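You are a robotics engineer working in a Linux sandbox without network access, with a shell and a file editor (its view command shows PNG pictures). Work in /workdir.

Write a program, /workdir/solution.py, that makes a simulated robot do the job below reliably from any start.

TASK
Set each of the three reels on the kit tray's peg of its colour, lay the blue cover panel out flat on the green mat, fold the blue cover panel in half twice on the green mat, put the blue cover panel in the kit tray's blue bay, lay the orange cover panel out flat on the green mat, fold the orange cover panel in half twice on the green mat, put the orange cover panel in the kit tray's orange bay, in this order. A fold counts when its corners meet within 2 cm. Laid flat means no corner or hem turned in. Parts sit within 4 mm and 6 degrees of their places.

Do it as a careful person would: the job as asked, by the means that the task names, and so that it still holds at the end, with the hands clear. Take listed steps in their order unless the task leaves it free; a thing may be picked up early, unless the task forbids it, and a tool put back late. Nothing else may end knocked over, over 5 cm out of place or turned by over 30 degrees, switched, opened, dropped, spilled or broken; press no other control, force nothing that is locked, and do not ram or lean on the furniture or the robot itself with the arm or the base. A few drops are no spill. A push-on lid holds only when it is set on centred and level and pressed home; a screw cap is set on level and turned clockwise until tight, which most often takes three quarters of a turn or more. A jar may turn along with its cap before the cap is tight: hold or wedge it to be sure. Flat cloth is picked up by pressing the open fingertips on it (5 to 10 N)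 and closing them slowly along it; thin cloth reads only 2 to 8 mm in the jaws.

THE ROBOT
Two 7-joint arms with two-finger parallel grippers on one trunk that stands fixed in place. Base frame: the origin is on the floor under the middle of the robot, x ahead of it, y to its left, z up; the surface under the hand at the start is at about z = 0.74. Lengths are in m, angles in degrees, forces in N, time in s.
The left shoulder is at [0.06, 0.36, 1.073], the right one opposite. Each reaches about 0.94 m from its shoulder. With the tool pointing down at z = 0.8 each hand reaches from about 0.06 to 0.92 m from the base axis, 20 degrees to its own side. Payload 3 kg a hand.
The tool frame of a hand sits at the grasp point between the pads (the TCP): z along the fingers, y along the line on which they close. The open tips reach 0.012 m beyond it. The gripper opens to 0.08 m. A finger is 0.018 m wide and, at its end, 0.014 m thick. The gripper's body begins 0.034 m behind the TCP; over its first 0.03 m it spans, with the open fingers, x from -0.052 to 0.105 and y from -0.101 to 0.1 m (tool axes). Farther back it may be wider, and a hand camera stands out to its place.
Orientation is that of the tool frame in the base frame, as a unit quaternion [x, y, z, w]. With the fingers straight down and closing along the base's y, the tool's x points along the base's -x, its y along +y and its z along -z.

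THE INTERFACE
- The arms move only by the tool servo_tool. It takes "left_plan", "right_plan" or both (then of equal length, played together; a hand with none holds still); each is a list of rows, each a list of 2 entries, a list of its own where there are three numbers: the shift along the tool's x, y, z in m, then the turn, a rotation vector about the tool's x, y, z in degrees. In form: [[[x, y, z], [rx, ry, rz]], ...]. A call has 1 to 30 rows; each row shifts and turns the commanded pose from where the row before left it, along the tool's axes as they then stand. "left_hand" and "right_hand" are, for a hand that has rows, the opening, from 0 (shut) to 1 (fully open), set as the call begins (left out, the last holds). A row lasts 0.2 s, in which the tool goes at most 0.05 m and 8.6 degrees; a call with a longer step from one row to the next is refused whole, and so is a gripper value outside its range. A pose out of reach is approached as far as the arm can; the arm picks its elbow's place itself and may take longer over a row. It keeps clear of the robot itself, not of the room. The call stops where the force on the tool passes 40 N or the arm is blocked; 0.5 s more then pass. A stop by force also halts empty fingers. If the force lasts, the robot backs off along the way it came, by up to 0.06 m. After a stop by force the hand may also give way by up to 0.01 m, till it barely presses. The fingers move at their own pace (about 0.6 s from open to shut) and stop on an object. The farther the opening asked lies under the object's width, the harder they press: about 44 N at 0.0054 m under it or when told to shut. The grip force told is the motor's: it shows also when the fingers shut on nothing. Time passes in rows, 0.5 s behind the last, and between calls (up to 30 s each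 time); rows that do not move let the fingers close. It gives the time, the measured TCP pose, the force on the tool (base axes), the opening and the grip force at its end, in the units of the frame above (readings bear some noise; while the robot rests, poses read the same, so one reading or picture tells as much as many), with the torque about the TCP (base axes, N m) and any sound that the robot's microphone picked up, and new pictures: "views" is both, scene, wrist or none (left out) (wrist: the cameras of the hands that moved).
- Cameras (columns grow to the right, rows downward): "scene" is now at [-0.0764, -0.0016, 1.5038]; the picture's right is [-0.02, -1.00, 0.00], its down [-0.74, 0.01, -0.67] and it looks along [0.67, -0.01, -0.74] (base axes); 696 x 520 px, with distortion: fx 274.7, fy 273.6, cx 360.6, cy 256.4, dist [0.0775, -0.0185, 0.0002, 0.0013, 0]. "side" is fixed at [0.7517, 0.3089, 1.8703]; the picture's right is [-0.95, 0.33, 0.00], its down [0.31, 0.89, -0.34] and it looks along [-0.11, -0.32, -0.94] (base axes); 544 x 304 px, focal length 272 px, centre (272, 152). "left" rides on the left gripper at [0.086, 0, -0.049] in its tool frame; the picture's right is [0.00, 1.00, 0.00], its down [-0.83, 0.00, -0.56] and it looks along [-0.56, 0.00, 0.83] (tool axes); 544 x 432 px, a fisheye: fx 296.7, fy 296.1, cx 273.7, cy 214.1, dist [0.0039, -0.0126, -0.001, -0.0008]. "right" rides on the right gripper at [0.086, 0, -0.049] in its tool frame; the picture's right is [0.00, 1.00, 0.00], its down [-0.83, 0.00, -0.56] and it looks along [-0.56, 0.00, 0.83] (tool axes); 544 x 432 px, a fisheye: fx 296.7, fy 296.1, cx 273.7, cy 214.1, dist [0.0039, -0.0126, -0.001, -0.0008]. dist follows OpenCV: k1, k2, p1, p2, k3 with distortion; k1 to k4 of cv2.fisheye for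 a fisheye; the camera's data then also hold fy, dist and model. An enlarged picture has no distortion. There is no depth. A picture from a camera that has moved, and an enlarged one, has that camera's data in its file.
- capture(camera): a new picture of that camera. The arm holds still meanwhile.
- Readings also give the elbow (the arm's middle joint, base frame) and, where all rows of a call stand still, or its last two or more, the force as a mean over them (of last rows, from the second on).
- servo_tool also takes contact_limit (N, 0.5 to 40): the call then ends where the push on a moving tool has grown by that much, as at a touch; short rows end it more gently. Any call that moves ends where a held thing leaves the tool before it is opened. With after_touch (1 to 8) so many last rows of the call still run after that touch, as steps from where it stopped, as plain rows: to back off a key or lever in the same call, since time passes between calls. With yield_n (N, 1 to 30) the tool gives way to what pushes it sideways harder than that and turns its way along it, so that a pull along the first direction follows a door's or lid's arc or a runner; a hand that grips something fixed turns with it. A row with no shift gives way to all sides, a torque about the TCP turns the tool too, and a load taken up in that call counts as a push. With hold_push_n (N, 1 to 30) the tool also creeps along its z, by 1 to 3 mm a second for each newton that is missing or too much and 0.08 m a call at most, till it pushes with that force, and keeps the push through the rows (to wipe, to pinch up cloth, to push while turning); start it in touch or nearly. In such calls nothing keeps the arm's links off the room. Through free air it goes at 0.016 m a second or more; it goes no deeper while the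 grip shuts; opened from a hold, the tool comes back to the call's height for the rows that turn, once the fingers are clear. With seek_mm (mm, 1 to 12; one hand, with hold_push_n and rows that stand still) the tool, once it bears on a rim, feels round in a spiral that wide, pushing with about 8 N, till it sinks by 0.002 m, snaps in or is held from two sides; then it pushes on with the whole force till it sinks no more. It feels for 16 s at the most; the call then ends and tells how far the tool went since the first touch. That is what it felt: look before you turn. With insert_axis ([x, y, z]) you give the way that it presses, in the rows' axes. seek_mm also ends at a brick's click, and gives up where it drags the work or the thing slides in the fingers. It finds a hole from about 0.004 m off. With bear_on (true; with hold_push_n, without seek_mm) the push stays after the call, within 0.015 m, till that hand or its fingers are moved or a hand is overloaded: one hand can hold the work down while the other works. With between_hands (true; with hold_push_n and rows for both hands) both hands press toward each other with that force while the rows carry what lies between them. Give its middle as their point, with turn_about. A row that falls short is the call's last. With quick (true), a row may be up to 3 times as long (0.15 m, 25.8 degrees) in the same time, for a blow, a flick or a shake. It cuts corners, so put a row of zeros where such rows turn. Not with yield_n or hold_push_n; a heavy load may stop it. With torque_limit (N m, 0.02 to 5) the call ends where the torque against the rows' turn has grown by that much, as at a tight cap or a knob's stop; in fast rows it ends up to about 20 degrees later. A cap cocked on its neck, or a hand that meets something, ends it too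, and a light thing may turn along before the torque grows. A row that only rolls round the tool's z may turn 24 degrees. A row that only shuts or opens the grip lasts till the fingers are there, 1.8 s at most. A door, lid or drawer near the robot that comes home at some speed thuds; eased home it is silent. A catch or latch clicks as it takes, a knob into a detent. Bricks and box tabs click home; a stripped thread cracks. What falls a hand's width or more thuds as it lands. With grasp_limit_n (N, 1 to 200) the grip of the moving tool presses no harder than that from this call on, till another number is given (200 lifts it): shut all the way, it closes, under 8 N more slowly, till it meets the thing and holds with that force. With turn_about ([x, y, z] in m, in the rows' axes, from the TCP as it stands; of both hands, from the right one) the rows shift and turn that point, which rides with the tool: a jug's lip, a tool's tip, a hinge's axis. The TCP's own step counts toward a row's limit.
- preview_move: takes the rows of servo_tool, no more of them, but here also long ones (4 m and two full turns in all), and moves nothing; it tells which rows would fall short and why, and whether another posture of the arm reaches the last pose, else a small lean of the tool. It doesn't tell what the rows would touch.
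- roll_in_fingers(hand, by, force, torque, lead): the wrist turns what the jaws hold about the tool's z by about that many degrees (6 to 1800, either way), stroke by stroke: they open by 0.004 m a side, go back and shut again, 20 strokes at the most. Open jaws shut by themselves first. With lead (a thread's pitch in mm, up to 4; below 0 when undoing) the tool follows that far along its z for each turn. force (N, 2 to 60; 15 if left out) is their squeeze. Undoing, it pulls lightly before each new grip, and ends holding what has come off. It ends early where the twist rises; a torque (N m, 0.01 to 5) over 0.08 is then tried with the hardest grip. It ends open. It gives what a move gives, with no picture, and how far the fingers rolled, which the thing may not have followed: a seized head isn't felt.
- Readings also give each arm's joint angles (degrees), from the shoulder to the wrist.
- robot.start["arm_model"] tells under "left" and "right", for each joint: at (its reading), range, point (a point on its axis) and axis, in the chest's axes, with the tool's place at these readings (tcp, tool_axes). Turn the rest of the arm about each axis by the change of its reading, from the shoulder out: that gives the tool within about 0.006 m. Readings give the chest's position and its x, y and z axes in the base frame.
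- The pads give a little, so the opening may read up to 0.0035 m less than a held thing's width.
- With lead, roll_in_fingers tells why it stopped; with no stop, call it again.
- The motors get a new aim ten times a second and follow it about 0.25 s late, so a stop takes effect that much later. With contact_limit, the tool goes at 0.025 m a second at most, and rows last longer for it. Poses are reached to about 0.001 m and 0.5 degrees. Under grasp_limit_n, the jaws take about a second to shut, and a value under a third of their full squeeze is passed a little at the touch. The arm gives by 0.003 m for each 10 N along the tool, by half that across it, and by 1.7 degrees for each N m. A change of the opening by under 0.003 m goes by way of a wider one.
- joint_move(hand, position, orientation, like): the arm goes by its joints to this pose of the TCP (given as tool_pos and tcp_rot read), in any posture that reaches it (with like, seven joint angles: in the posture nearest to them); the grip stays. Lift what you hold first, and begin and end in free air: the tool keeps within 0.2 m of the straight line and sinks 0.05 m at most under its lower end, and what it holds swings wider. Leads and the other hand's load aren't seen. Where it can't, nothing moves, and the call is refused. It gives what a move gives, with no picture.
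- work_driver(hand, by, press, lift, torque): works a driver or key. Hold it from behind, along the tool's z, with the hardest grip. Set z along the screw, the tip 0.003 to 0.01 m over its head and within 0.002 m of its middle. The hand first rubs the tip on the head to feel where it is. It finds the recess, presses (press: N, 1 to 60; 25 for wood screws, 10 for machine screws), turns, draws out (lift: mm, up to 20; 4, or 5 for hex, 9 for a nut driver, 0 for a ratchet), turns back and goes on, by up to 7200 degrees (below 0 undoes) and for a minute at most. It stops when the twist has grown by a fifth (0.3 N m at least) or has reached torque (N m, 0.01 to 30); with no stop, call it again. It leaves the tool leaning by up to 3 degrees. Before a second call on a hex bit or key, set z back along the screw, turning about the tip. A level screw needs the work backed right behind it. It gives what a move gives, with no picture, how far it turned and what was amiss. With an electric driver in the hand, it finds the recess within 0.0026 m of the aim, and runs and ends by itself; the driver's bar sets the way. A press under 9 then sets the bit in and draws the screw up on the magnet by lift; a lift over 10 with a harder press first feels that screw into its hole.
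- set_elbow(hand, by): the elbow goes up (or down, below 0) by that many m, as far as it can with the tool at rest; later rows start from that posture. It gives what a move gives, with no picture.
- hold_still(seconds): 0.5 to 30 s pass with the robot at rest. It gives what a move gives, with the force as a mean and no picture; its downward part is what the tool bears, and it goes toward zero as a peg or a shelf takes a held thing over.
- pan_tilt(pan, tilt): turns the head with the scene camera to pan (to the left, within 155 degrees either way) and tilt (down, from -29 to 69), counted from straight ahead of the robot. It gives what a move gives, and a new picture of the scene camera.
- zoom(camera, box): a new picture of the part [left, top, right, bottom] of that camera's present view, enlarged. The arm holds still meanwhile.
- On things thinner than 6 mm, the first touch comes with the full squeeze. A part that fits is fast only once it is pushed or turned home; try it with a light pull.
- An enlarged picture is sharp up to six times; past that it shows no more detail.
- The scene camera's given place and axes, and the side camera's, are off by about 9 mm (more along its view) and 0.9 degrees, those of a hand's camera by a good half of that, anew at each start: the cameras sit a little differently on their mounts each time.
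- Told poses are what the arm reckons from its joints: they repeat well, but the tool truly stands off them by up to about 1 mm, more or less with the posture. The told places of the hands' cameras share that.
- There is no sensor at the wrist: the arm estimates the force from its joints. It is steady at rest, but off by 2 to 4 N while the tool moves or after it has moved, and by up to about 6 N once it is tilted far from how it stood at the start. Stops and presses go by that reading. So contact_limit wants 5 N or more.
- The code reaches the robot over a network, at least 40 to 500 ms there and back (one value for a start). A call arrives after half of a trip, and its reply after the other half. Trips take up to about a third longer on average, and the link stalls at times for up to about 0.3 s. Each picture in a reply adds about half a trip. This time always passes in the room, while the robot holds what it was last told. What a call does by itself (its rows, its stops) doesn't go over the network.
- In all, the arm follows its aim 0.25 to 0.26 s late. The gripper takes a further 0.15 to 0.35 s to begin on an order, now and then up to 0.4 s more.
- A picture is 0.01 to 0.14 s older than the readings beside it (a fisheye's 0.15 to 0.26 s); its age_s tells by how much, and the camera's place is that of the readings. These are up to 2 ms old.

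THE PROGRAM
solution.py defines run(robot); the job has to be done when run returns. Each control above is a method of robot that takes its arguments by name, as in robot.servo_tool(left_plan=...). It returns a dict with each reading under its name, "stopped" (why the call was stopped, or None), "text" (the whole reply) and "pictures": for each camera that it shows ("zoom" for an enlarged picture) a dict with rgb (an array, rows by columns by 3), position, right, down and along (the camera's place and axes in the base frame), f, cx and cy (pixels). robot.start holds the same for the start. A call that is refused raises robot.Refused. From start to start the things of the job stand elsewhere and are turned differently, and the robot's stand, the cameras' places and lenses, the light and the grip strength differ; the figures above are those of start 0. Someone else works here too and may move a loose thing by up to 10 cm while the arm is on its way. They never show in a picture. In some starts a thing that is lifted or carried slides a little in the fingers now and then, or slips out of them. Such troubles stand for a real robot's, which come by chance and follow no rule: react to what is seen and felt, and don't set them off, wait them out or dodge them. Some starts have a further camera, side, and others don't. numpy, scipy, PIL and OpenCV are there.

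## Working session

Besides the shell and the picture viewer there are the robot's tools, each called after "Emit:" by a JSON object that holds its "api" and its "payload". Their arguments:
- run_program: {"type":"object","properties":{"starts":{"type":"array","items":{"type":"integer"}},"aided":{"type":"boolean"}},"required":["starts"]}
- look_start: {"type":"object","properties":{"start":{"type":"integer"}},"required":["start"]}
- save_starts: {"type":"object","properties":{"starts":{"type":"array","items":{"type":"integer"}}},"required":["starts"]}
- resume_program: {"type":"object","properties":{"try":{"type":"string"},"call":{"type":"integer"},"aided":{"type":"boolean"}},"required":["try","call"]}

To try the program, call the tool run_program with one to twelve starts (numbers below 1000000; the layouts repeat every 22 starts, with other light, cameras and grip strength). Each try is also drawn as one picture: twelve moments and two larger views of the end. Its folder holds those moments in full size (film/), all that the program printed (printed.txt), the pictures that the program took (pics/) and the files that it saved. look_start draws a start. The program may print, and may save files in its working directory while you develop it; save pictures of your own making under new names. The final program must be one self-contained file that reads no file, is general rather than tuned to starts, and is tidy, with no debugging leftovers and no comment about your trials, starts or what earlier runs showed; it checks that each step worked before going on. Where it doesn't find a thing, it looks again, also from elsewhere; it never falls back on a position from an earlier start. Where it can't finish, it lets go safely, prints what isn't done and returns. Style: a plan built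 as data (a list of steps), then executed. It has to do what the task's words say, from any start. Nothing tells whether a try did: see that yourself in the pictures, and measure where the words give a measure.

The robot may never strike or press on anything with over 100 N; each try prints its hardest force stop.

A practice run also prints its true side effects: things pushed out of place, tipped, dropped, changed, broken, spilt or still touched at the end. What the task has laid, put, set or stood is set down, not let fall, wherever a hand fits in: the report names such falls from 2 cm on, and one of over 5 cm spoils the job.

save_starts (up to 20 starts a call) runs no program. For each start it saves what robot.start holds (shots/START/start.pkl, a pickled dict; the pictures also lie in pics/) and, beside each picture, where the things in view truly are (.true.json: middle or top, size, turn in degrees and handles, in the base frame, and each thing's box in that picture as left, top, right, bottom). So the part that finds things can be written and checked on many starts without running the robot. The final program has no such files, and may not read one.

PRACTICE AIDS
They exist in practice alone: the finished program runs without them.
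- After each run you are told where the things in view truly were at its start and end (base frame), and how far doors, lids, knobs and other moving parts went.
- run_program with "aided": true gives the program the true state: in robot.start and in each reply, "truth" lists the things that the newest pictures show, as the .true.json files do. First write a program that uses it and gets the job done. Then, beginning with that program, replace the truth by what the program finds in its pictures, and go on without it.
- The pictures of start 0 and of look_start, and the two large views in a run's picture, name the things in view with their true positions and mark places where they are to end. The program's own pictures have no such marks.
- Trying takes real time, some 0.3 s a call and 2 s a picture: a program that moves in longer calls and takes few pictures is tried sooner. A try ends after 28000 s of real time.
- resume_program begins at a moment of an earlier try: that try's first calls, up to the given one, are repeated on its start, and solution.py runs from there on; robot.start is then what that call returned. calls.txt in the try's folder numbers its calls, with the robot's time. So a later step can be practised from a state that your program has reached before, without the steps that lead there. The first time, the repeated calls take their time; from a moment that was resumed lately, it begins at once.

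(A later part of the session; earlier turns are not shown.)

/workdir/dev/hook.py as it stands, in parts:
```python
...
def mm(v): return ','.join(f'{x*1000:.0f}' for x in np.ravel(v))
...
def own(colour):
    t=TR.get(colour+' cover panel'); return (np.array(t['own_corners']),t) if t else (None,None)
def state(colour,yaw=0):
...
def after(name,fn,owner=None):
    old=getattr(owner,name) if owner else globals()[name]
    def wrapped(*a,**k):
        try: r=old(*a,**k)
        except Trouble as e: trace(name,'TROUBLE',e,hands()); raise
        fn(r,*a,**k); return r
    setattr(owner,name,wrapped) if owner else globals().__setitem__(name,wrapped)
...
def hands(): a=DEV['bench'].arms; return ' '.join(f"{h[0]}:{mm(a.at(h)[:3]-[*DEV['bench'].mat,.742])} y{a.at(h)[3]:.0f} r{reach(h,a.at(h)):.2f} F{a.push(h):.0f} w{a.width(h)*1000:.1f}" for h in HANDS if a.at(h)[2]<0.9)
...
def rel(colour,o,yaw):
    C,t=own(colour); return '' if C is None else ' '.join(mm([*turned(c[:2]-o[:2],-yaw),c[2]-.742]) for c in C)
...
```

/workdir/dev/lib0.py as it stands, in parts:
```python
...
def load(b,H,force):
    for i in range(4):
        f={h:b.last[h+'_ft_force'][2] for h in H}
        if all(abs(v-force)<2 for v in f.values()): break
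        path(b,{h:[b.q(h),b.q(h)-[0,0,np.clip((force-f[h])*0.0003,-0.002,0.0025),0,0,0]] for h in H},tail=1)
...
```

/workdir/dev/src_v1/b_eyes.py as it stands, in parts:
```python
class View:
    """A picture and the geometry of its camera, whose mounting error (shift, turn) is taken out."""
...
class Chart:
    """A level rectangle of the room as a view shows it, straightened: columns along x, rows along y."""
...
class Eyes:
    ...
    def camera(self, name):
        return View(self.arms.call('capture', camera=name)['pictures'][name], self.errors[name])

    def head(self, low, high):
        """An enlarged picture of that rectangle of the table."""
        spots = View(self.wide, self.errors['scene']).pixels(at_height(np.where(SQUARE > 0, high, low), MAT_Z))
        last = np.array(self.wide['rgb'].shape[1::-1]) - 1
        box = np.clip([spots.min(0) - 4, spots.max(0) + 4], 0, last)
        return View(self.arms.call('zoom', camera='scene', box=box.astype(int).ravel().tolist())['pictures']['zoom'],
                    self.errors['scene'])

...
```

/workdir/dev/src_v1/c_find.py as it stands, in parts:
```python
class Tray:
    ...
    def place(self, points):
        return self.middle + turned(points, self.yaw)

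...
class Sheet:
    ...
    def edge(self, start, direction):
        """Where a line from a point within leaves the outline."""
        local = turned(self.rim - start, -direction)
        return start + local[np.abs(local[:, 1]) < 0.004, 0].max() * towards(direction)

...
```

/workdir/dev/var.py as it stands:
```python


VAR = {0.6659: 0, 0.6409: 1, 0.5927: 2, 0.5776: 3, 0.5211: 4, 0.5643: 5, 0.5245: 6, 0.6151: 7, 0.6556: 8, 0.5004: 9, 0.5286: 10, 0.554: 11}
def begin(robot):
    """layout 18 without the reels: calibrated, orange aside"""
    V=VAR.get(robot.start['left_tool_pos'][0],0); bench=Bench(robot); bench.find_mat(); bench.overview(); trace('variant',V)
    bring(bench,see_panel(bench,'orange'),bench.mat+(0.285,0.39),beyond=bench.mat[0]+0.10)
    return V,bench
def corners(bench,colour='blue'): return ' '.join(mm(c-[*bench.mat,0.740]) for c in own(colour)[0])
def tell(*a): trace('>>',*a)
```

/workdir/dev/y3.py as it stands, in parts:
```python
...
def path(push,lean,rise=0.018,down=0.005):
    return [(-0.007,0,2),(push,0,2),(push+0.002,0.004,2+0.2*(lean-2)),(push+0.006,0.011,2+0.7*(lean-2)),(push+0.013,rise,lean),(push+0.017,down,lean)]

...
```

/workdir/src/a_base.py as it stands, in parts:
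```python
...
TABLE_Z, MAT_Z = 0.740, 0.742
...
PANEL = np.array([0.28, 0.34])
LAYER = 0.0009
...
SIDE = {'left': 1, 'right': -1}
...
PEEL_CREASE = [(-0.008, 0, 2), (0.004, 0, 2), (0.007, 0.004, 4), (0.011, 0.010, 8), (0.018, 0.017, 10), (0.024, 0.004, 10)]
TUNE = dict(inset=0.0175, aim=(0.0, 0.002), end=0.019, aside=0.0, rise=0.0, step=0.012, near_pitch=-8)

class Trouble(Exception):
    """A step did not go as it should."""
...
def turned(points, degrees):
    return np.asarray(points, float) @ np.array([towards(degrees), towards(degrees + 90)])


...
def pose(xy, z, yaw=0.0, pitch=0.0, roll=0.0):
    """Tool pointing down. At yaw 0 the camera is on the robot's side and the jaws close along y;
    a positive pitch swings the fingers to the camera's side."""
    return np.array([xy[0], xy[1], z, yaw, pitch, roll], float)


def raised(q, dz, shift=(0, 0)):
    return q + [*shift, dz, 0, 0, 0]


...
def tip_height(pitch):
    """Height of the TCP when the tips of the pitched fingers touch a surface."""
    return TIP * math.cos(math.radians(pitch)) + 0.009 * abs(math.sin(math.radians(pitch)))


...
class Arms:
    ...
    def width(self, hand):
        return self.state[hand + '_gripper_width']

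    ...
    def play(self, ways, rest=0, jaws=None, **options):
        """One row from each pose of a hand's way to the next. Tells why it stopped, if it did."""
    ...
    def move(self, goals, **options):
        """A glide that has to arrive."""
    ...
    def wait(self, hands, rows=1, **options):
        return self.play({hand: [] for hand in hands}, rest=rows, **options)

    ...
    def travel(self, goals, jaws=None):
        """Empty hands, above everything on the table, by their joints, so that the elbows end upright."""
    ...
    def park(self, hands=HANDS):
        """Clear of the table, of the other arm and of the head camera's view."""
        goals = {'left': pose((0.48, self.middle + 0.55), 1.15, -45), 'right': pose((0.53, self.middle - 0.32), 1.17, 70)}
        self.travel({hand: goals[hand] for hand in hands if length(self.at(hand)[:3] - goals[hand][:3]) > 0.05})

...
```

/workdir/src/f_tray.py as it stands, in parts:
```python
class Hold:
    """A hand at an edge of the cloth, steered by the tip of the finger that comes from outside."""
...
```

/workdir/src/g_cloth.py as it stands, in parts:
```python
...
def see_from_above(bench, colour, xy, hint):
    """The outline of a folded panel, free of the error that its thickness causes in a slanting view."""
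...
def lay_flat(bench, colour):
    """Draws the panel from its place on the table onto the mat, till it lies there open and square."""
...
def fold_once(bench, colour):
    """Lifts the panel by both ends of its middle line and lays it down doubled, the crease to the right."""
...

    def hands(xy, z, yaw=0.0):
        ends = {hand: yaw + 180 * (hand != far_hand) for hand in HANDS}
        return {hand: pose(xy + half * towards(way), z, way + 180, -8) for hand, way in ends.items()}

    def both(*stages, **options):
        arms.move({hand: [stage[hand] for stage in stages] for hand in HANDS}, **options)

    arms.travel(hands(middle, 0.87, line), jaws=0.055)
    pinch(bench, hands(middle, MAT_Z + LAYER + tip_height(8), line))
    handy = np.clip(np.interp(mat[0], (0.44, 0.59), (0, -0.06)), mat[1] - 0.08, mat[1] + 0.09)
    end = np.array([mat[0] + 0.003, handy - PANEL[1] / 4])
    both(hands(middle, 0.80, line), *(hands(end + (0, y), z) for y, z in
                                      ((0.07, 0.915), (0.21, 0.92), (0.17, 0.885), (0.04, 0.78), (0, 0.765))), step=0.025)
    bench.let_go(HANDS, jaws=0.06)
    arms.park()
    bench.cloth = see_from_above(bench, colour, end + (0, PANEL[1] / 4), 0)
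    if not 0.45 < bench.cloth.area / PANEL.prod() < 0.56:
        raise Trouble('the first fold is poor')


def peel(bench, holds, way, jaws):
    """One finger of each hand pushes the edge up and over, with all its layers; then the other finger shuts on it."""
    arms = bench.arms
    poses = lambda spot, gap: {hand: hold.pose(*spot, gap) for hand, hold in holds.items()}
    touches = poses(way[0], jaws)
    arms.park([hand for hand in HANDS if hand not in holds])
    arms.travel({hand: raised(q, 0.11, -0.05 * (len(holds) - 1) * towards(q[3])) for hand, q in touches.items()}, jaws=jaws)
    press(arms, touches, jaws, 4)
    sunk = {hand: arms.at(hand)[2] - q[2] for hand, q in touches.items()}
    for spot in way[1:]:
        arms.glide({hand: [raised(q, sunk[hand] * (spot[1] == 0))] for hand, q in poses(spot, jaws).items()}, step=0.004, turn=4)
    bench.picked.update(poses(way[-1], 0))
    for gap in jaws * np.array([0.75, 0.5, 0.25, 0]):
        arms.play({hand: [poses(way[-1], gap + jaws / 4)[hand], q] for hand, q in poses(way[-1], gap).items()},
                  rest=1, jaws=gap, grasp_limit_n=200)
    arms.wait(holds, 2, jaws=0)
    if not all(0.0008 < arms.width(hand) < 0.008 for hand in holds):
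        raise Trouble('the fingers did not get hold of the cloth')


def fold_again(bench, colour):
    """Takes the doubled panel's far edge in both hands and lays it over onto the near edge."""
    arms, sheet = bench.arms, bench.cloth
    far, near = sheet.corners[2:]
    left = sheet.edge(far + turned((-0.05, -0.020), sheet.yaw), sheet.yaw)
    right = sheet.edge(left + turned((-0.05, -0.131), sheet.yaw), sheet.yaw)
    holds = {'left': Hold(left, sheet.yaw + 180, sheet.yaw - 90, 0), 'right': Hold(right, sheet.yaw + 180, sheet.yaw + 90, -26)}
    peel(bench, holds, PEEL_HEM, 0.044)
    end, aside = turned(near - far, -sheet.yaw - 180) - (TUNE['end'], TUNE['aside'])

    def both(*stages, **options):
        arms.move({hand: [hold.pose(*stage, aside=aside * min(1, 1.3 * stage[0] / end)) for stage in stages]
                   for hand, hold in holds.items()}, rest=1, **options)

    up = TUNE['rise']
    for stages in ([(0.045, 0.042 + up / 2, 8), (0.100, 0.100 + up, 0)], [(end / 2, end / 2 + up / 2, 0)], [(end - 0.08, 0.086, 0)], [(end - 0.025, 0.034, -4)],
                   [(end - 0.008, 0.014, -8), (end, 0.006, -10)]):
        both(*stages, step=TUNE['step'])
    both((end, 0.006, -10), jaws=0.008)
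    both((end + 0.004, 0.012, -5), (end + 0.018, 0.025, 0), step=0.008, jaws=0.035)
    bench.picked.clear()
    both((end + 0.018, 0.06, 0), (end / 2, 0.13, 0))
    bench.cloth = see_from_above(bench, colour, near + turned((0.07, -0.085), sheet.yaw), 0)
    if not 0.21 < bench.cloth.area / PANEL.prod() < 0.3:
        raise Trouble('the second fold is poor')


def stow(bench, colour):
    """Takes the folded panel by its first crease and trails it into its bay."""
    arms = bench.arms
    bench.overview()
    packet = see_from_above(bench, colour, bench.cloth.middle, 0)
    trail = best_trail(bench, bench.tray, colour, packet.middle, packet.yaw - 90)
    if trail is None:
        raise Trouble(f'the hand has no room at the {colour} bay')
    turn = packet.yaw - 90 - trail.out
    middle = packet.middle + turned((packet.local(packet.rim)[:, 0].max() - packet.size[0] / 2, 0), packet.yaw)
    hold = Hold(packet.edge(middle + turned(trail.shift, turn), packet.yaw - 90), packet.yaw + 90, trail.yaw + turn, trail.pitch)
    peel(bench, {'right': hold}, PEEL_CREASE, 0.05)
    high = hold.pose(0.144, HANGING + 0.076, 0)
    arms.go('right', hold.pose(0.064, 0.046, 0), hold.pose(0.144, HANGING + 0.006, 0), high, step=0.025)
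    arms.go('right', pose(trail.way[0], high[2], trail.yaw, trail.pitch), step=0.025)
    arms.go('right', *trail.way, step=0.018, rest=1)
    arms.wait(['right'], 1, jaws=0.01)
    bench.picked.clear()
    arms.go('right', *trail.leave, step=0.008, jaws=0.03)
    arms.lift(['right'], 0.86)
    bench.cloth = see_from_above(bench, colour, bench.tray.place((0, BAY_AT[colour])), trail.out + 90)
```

View /workdir/runs/068_start1/film.png

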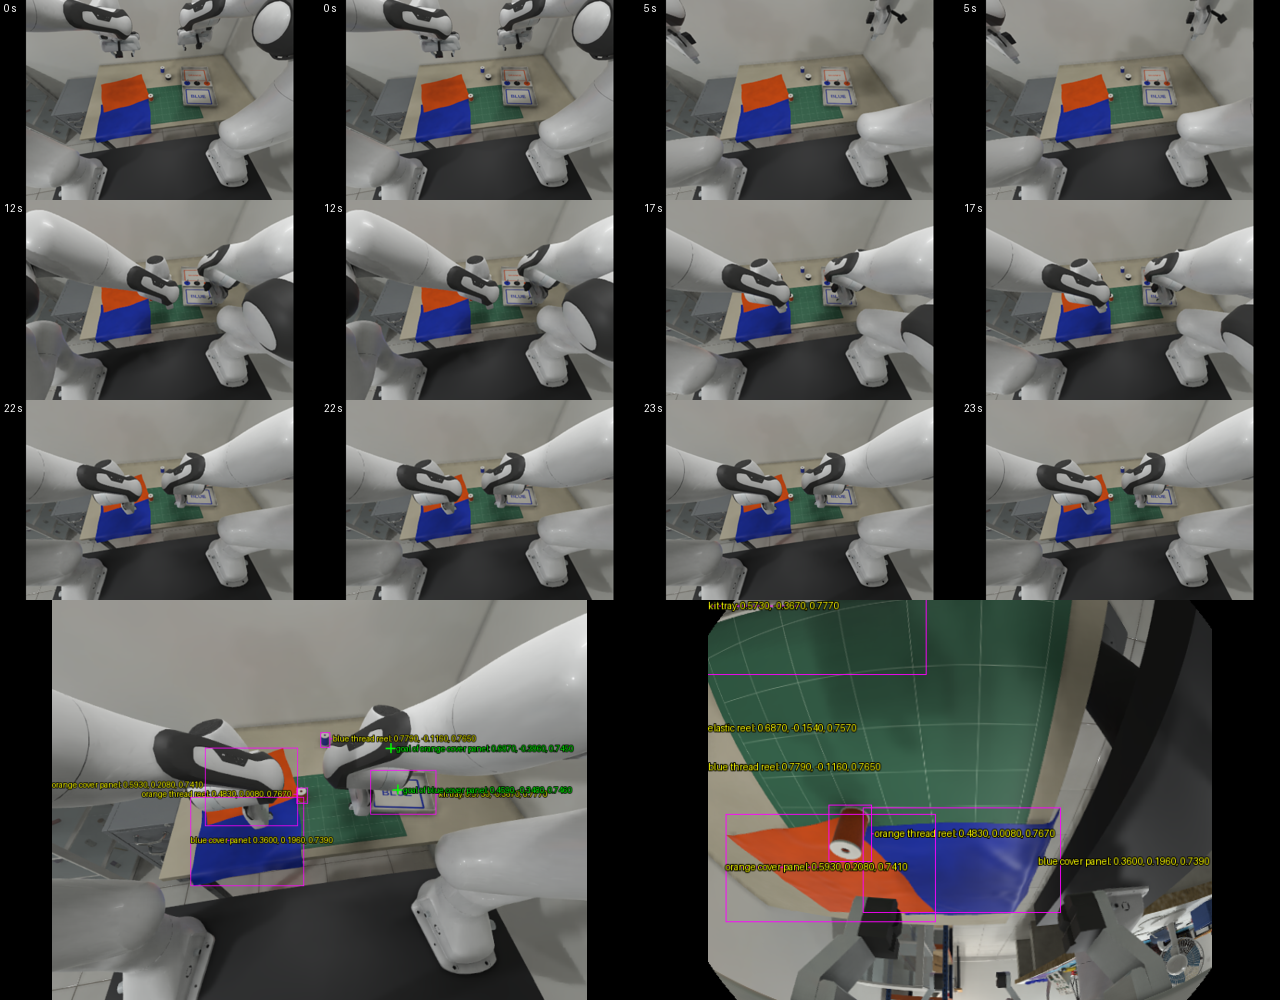

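```bash
cd /workdir && cat dev/sol.py dev/data.py | head -40; cat > dev/t9.py <<'E'
import pickle,sys; sys.path.insert(0,'/workdir/dev')
from sol import *
ims=[]
for s in (84,150,18):
    d=f'/workdir/runs/067_start{s}/'; L=pickle.load(open(d+'log.pkl','rb')); err=L[-1]['errors']; mat=L[-1]['mat']
    for e in L:
        if e['cam'] in('left','right') and e['tag'][0] in('calibrate','see_from_above'):
            p=dict(e['pic'],rgb=cv2.imread(d+e['file'])[...,::-1].copy()); v=View(p,err[e['cam']])
            c=Chart(v,mat+(-0.26,-0.17),mat+(-0.12,0.0),TABLE_Z,0.0005)
            prof=np.median(c.bright,0); g=np.gradient(cv2.GaussianBlur(prof[None],(0,0),1)[0]); i=100+np.argmax(g[100:180])
            print(s,e['file'],e['cam'],np.round(v.place[:2]-mat,2),'edge',round((c.xy[0,i,0]-mat[0])*1000,1),round(g[i],1)); ims.append(c.rgb.astype(np.uint8))
cv2.imwrite('/workdir/dev/s.png',np.hstack([i[:340,:280] for i in ims[:4]])[...,::-1])
E
rm -f dev/s.png; python3 dev/t9.py
```

```text
import glob as _g
for _f in sorted(_g.glob('/workdir/src/[a-z]_*.py')): exec(compile(open(_f).read(),_f,'exec'))
np.set_printoptions(precision=1,suppress=True,linewidth=200)
import pickle, cv2, numpy as np, glob, json
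def log(run):
    L=pickle.load(open(f'runs/{run}/log.pkl','rb')); T={}
    for e in L:
        e['pic']['rgb']=cv2.imread(f'runs/{run}/'+e['file'])[...,::-1].copy()
        for t in e['truth'] or []: T[t['name']]=t
        e['T']=dict(T)
    return L
RUNS=[f'043_start{s}' for s in (0,1,3,9,12,15,19,20)]
84 my_006_calibrate.png left [0.  0.1] edge -190.0 4.0
84 my_009_calibrate.png right [0.1 0. ] edge -172.5 0.3
84 my_011_calibrate.png right [-0.1  0. ] edge -210.0 0.0
84 my_060_see_from_above.png right [0.  0.1] edge -190.5 3.5
150 my_006_calibrate.png left [0.  0.1] edge -190.0 7.7
150 my_009_calibrate.png right [ 0.1 -0. ] edge -197.5 0.3
150 my_011_calibrate.png right [-0.1 -0. ] edge -179.5 50.9
150 my_058_see_from_above.png right [0.  0.1] edge -191.0 7.7
18 my_006_calibrate.png left [0.  0.1] edge -190.0 4.7
18 my_009_calibrate.png right [0.1 0. ] edge -172.0 0.3
18 my_011_calibrate.png right [-0.1  0. ] edge -210.0 0.0
18 my_066_see_from_above.png right [0.  0.1] edge -191.0 4.7
```

View /workdir/dev/s.png

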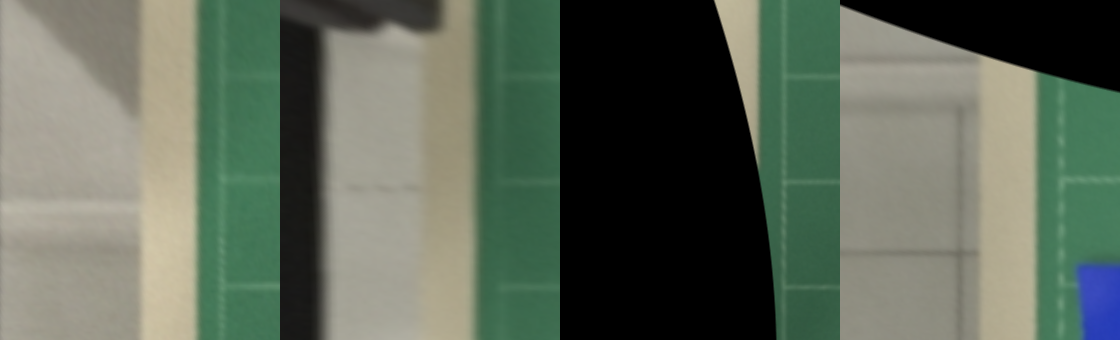

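```bash
cd /workdir && cp -r src dev/src_v2 && python3 - <<'E'
import re
p='src/g_cloth.py'; s=open(p).read()
s=s.replace("""    arms.travel(hands(middle, 0.87, line), jaws=0.055)
    pinch(bench, hands(middle, MAT_Z + LAYER + tip_height(8), line))
    handy = np.clip(np.interp(mat[0], (0.44, 0.59), (0, -0.06)), mat[1] - 0.08, mat[1] + 0.09)
    end = np.array([mat[0] + 0.003, handy - PANEL[1] / 4])
""","""    arms.travel(hands(middle, 0.87, line), jaws=TUNE['jaws'])
    pinch(bench, hands(middle, MAT_Z + LAYER + tip_height(8), line), TUNE['jaws'])
    handy = np.clip(-0.03, mat[1] - 0.08, mat[1] + 0.10)
    end = np.array([bench.table[0, 0] - TUNE['over'] + TUNE['inset'] + half, handy - PANEL[1] / 4])
""")
a=s.index('def fold_again'); b=s.index('def stow')
s=s[:a]+'''def shut_on(bench, holds, spot, jaws):
    """The inner finger of each hand shuts on the outer one, which stays where it is."""
    arms = bench.arms
    poses = lambda gap: {hand: hold.pose(*spot, gap) for hand, hold in holds.items()}
    bench.picked.update(poses(0))
    for gap in jaws * np.array([0.75, 0.5, 0.25, 0]):
        arms.play({hand: [poses(gap + jaws / 4)[hand], q] for hand, q in poses(gap).items()}, rest=1, jaws=gap, grasp_limit_n=200)
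    arms.wait(holds, 2, jaws=0)
    if not all(0.0008 < arms.width(hand) < 0.008 for hand in holds):
        raise Trouble('the fingers did not get hold of the cloth')


def take_hem(bench, holds, overhangs):
    """One finger of each hand goes under the hem that hangs over the table's edge and lifts it into the jaws."""
    arms, lean, deep = bench.arms, TUNE['lean'], TUNE['deep']
    ways = {}
    for hand, hold in holds.items():
        touch = min(-0.004, (deep - 0.003) * math.tan(math.radians(lean)) - overhangs[hand])
        spots = [(touch - 0.016, 0.03), (touch - 0.016, -deep), (touch, -deep), (min(-0.004, touch + 0.005), -0.010),
                 (-0.003, -0.002), (0.002, 0.005), (0.005, 0.010)]
        ways[hand] = [hold.pose(*spot, lean, 0.08) for spot in spots]
    arms.travel({hand: raised(hold.pose(0.03, 0.12), 0, (0, 0.05 * SIDE[hand])) for hand, hold in holds.items()}, jaws=0.08)
    arms.move({hand: way[:2] for hand, way in ways.items()}, step=0.025, rest=1)
    arms.move({hand: way[2:] for hand, way in ways.items()}, step=0.005, rest=1)
    shut_on(bench, holds, (0.005, 0.010, lean), 0.08)


def fold_again(bench, colour):
    """Takes the doubled panel's near hem in both hands and lays it over onto the far one."""
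    arms, sheet, rim = bench.arms, bench.cloth, bench.table[0, 0]
    far, near = sheet.corners[2:]
    ys = {'left': near[1] - 0.021, 'right': near[1] - 0.152}
    holds = {hand: Hold(np.array([rim, y]), 0, -90 * SIDE[hand], -13, TABLE_Z) for hand, y in ys.items()}
    overhangs = {hand: rim - sheet.edge(np.array([rim + 0.05, y]), 180)[0] for hand, y in ys.items()}
    take_hem(bench, holds, overhangs)
    ends = {hand: sheet.edge(np.array([rim + 0.2, y]), 0)[0] - rim - TUNE['end'] for hand, y in ys.items()}
    aside = far[1] - near[1]

    def both(*stages, **options):
        arms.move({hand: [hold.pose(share * ends[hand] + along, up, lean, aside=aside * min(1, 1.3 * share)) for share, along, up, lean in stages]
                   for hand, hold in holds.items()}, rest=1, **options)

    for stages in ([(0, 0.030, 0.040, 15), (0, 0.082, 0.090, 5)], [(0.5, 0, 0.126, 0)], [(1, -0.078, 0.084, -5)], [(1, -0.025, 0.036, -12)],
                   [(1, -0.008, 0.017, -16), (1, 0, 0.010, -18)]):
        both(*stages, step=TUNE['step'])
    both((1, 0, 0.010, -18), jaws=0.008)
    both((1, 0.004, 0.014, -12), (1, 0.018, 0.027, -5), step=0.008, jaws=0.035)
    bench.picked.clear()
    both((1, 0.018, 0.06, 0), (0.5, 0, 0.13, 0))
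    bench.cloth = see_from_above(bench, colour, far + turned((-0.07, -0.085), sheet.yaw), 0)
    if not 0.21 < bench.cloth.area / PANEL.prod() < 0.3:
        raise Trouble('the second fold is poor')


'''+s[b:]
s=s.replace("""    bench.picked.update(poses(way[-1], 0))
    for gap in jaws * np.array([0.75, 0.5, 0.25, 0]):
        arms.play({hand: [poses(way[-1], gap + jaws / 4)[hand], q] for hand, q in poses(way[-1], gap).items()},
                  rest=1, jaws=gap, grasp_limit_n=200)
    arms.wait(holds, 2, jaws=0)
    if not all(0.0008 < arms.width(hand) < 0.008 for hand in holds):
        raise Trouble('the fingers did not get hold of the cloth')
""","    shut_on(bench, holds, way[-1], jaws)\n")
open(p,'w').write(s)
p='src/a_base.py'; s=open(p).read()
s=s.replace("TUNE = dict(inset=0.0175, aim=(0.0, 0.002), end=0.019,","TUNE = dict(jaws=0.055, over=0.012, lean=22, deep=0.019, inset=0.0175, aim=(0.0, 0.002), end=0.016,")
open(p,'w').write(s)
E
cat > dev/y7.py <<'E'


def shot(bench,hands_,tag):
    for hd in hands_: bench.eyes.camera(hd)
    tell(tag,hands(),'|',rel(DEV['colour'],np.array([bench.table[0,0],bench.mat[1]]),0))
_shut=shut_on
def shut_on(bench,holds,spot,jaws):
    if len(holds)==2: shot(bench,holds,'risen')
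    _shut(bench,holds,spot,jaws)
    if len(holds)==2: shot(bench,holds,'shut')
_pinch=pinch
def pinch(bench,touches,*a):
    before=own(DEV['colour'])[0]; _pinch(bench,touches,*a)
    for hd in touches: bench.eyes.camera(hd)
    bench.eyes.camera('scene'); C,t=own(DEV['colour']); m=(before[[0,3]].mean(0)+before[[1,2]].mean(0))/2
    tell('gather',' '.join(mm(d[:2]) for d in C-before),'top',mm(t['top_z']-.742),'aim',mm([touches['left'][1]-before[:2,1].mean(),touches['right'][1]-before[2:,1].mean()]))
after('take_hem',lambda r,b,h,o: tell('overhangs',mm(list(o.values()))))

def run(robot):
    V,bench=begin(robot); arms=bench.arms
    TUNE.update(jaws=[0.038,0.044,0.055,0.07][V%4],**[dict(lean=22,deep=0.019),dict(lean=22,deep=0.019,over=0.008),dict(lean=33,deep=0.021)][V//4]); tell(TUNE)
    try:
        lay_flat(bench,'blue'); fold_once(bench,'blue'); shot(bench,[],'laid'); fold_again(bench,'blue'); shot(bench,[],'packet'); stow(bench,'blue')
    except Trouble as t: tell('trouble',t); arms.park(); bench.eyes.head(*bench.table); tell(state('blue'))
E
dev/build.sh dev/hook.py dev/var.py dev/y7.py; cat dev/mock.py | head -60
```

```text
1257 solution.py
# dry run of the cloth steps with ideal kinematics, for all layouts
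import sys,pickle,time; sys.path.insert(0,'dev')
exec(open('dev/sol.py').read()); from tab import tr
class R:
    class Refused(Exception): pass
    def __init__(s,st): s.start=st; s.s={k:v for k,v in st.items() if k!='pictures'}; s.log=[]; s.calls=0; s.rows=0
    def servo_tool(s,**k):
        s.calls+=1; s.rows+=max(len(k.get(h+'_plan',[])) for h in HANDS)
        for h in HANDS:
            p=np.array(s.s[h+'_tool_pos']); q=Rotation.from_quat(s.s[h+'_tcp_rot']); m=3 if k.get('quick') else 1
            for d,r in k.get(h+'_plan',[]):
                assert length(d)<=0.05*m and length(r)<=8.6*m,(d,r)
                p=p+q.apply(d); q=q*Rotation.from_rotvec(r,degrees=True)
                yaw=heading(q.as_matrix()[:2,1])-90
                s.log.append((h,reach(h,p-q.apply((0,0,.19))),abs(wrap(yaw-easy_yaw(h,p))),p[2]))
            s.s[h+'_tool_pos']=p; s.s[h+'_tcp_rot']=q.as_quat()
            if h+'_hand' in k: s.s[h+'_gripper_width']=max(0.002,k[h+'_hand']*.08)
            s.s[h+'_ft_force']=[0,0,6]
        return dict(s.s,stopped=None)
    def set_elbow(s,**k): return dict(s.s,stopped=None)
    def take(s):
        o=' '.join(f"{h[0]}{min(l[1] for l in L):.2f}-{max(l[1] for l in L):.2f}/{max(l[2] for l in L):.0f}" for h in HANDS for L in [[l for l in s.log if l[0]==h and l[3]<1.0]] if L); s.log=[]; return o
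def rect(c,size,yaw=0):
    C=c+turned(np.array(size)/2*SQUARE,yaw); return Sheet(np.concatenate([np.linspace(a,b,200,endpoint=False) for a,b in zip(C,np.roll(C,-1,0))]))
for n in map(int,sys.argv[1:]) if sys.argv[1:] else range(22):
    d=tr(n); r=R(pickle.load(open(f'shots/{n}/start.pkl','rb'))); b=Bench(r); b.mat=np.array(d['green mat']['top'][:2]); b.table=b.mat+TABLE_FROM_MAT; b.arms.middle=b.mat[1]
    c=np.array(d['kit tray']['centre'][:2]); o=np.array(d["kit tray's orange bay"]['top'][:2]); b.tray=home=Tray(c,heading(o-c)-90); b.mounted=set(REELS)
    b.overview=lambda: b.arms.park(); b.eyes.camera=lambda h: None; b.track_tray=lambda v: False
    t0=time.time(); clear_mat(b); out=f"{n} mat {b.mat*100} tray {(b.tray.middle-home.middle)*100} {b.tray.yaw-home.yaw:.0f} {r.take()} {time.time()-t0:.1f}s"
    SIZES=[]
    see_panel=lambda b,*a,**k: rect(b.mat,PANEL)
    def see_from_above(b,c,xy,hint): b.arms.park(['left']); return rect(xy,SIZES.pop(0))
    for colour in BAY_AT:
        SIZES[:]=[(.292,.172),(.145,.172),(.145,.172),(.145,.172)]
        fold_once(b,colour); a=r.take(); fold_again(b,colour); f=r.take()
        t=best_trail(b,b.tray,colour,b.cloth.middle,-90)
        stow(b,colour)
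        if colour=='blue': out+=f' | F1 {a} | F2 {f}'
        out+=f' | out{wrap(t.out):.0f} y{wrap(t.yaw):.0f} p{t.pitch} s{length(t.shift)*1000:.0f} {r.take()}'
    lift_onto_mat(b,rect(b.mat+(0,.385),PANEL)); print(out,'| L',r.take(),flush=True)
```

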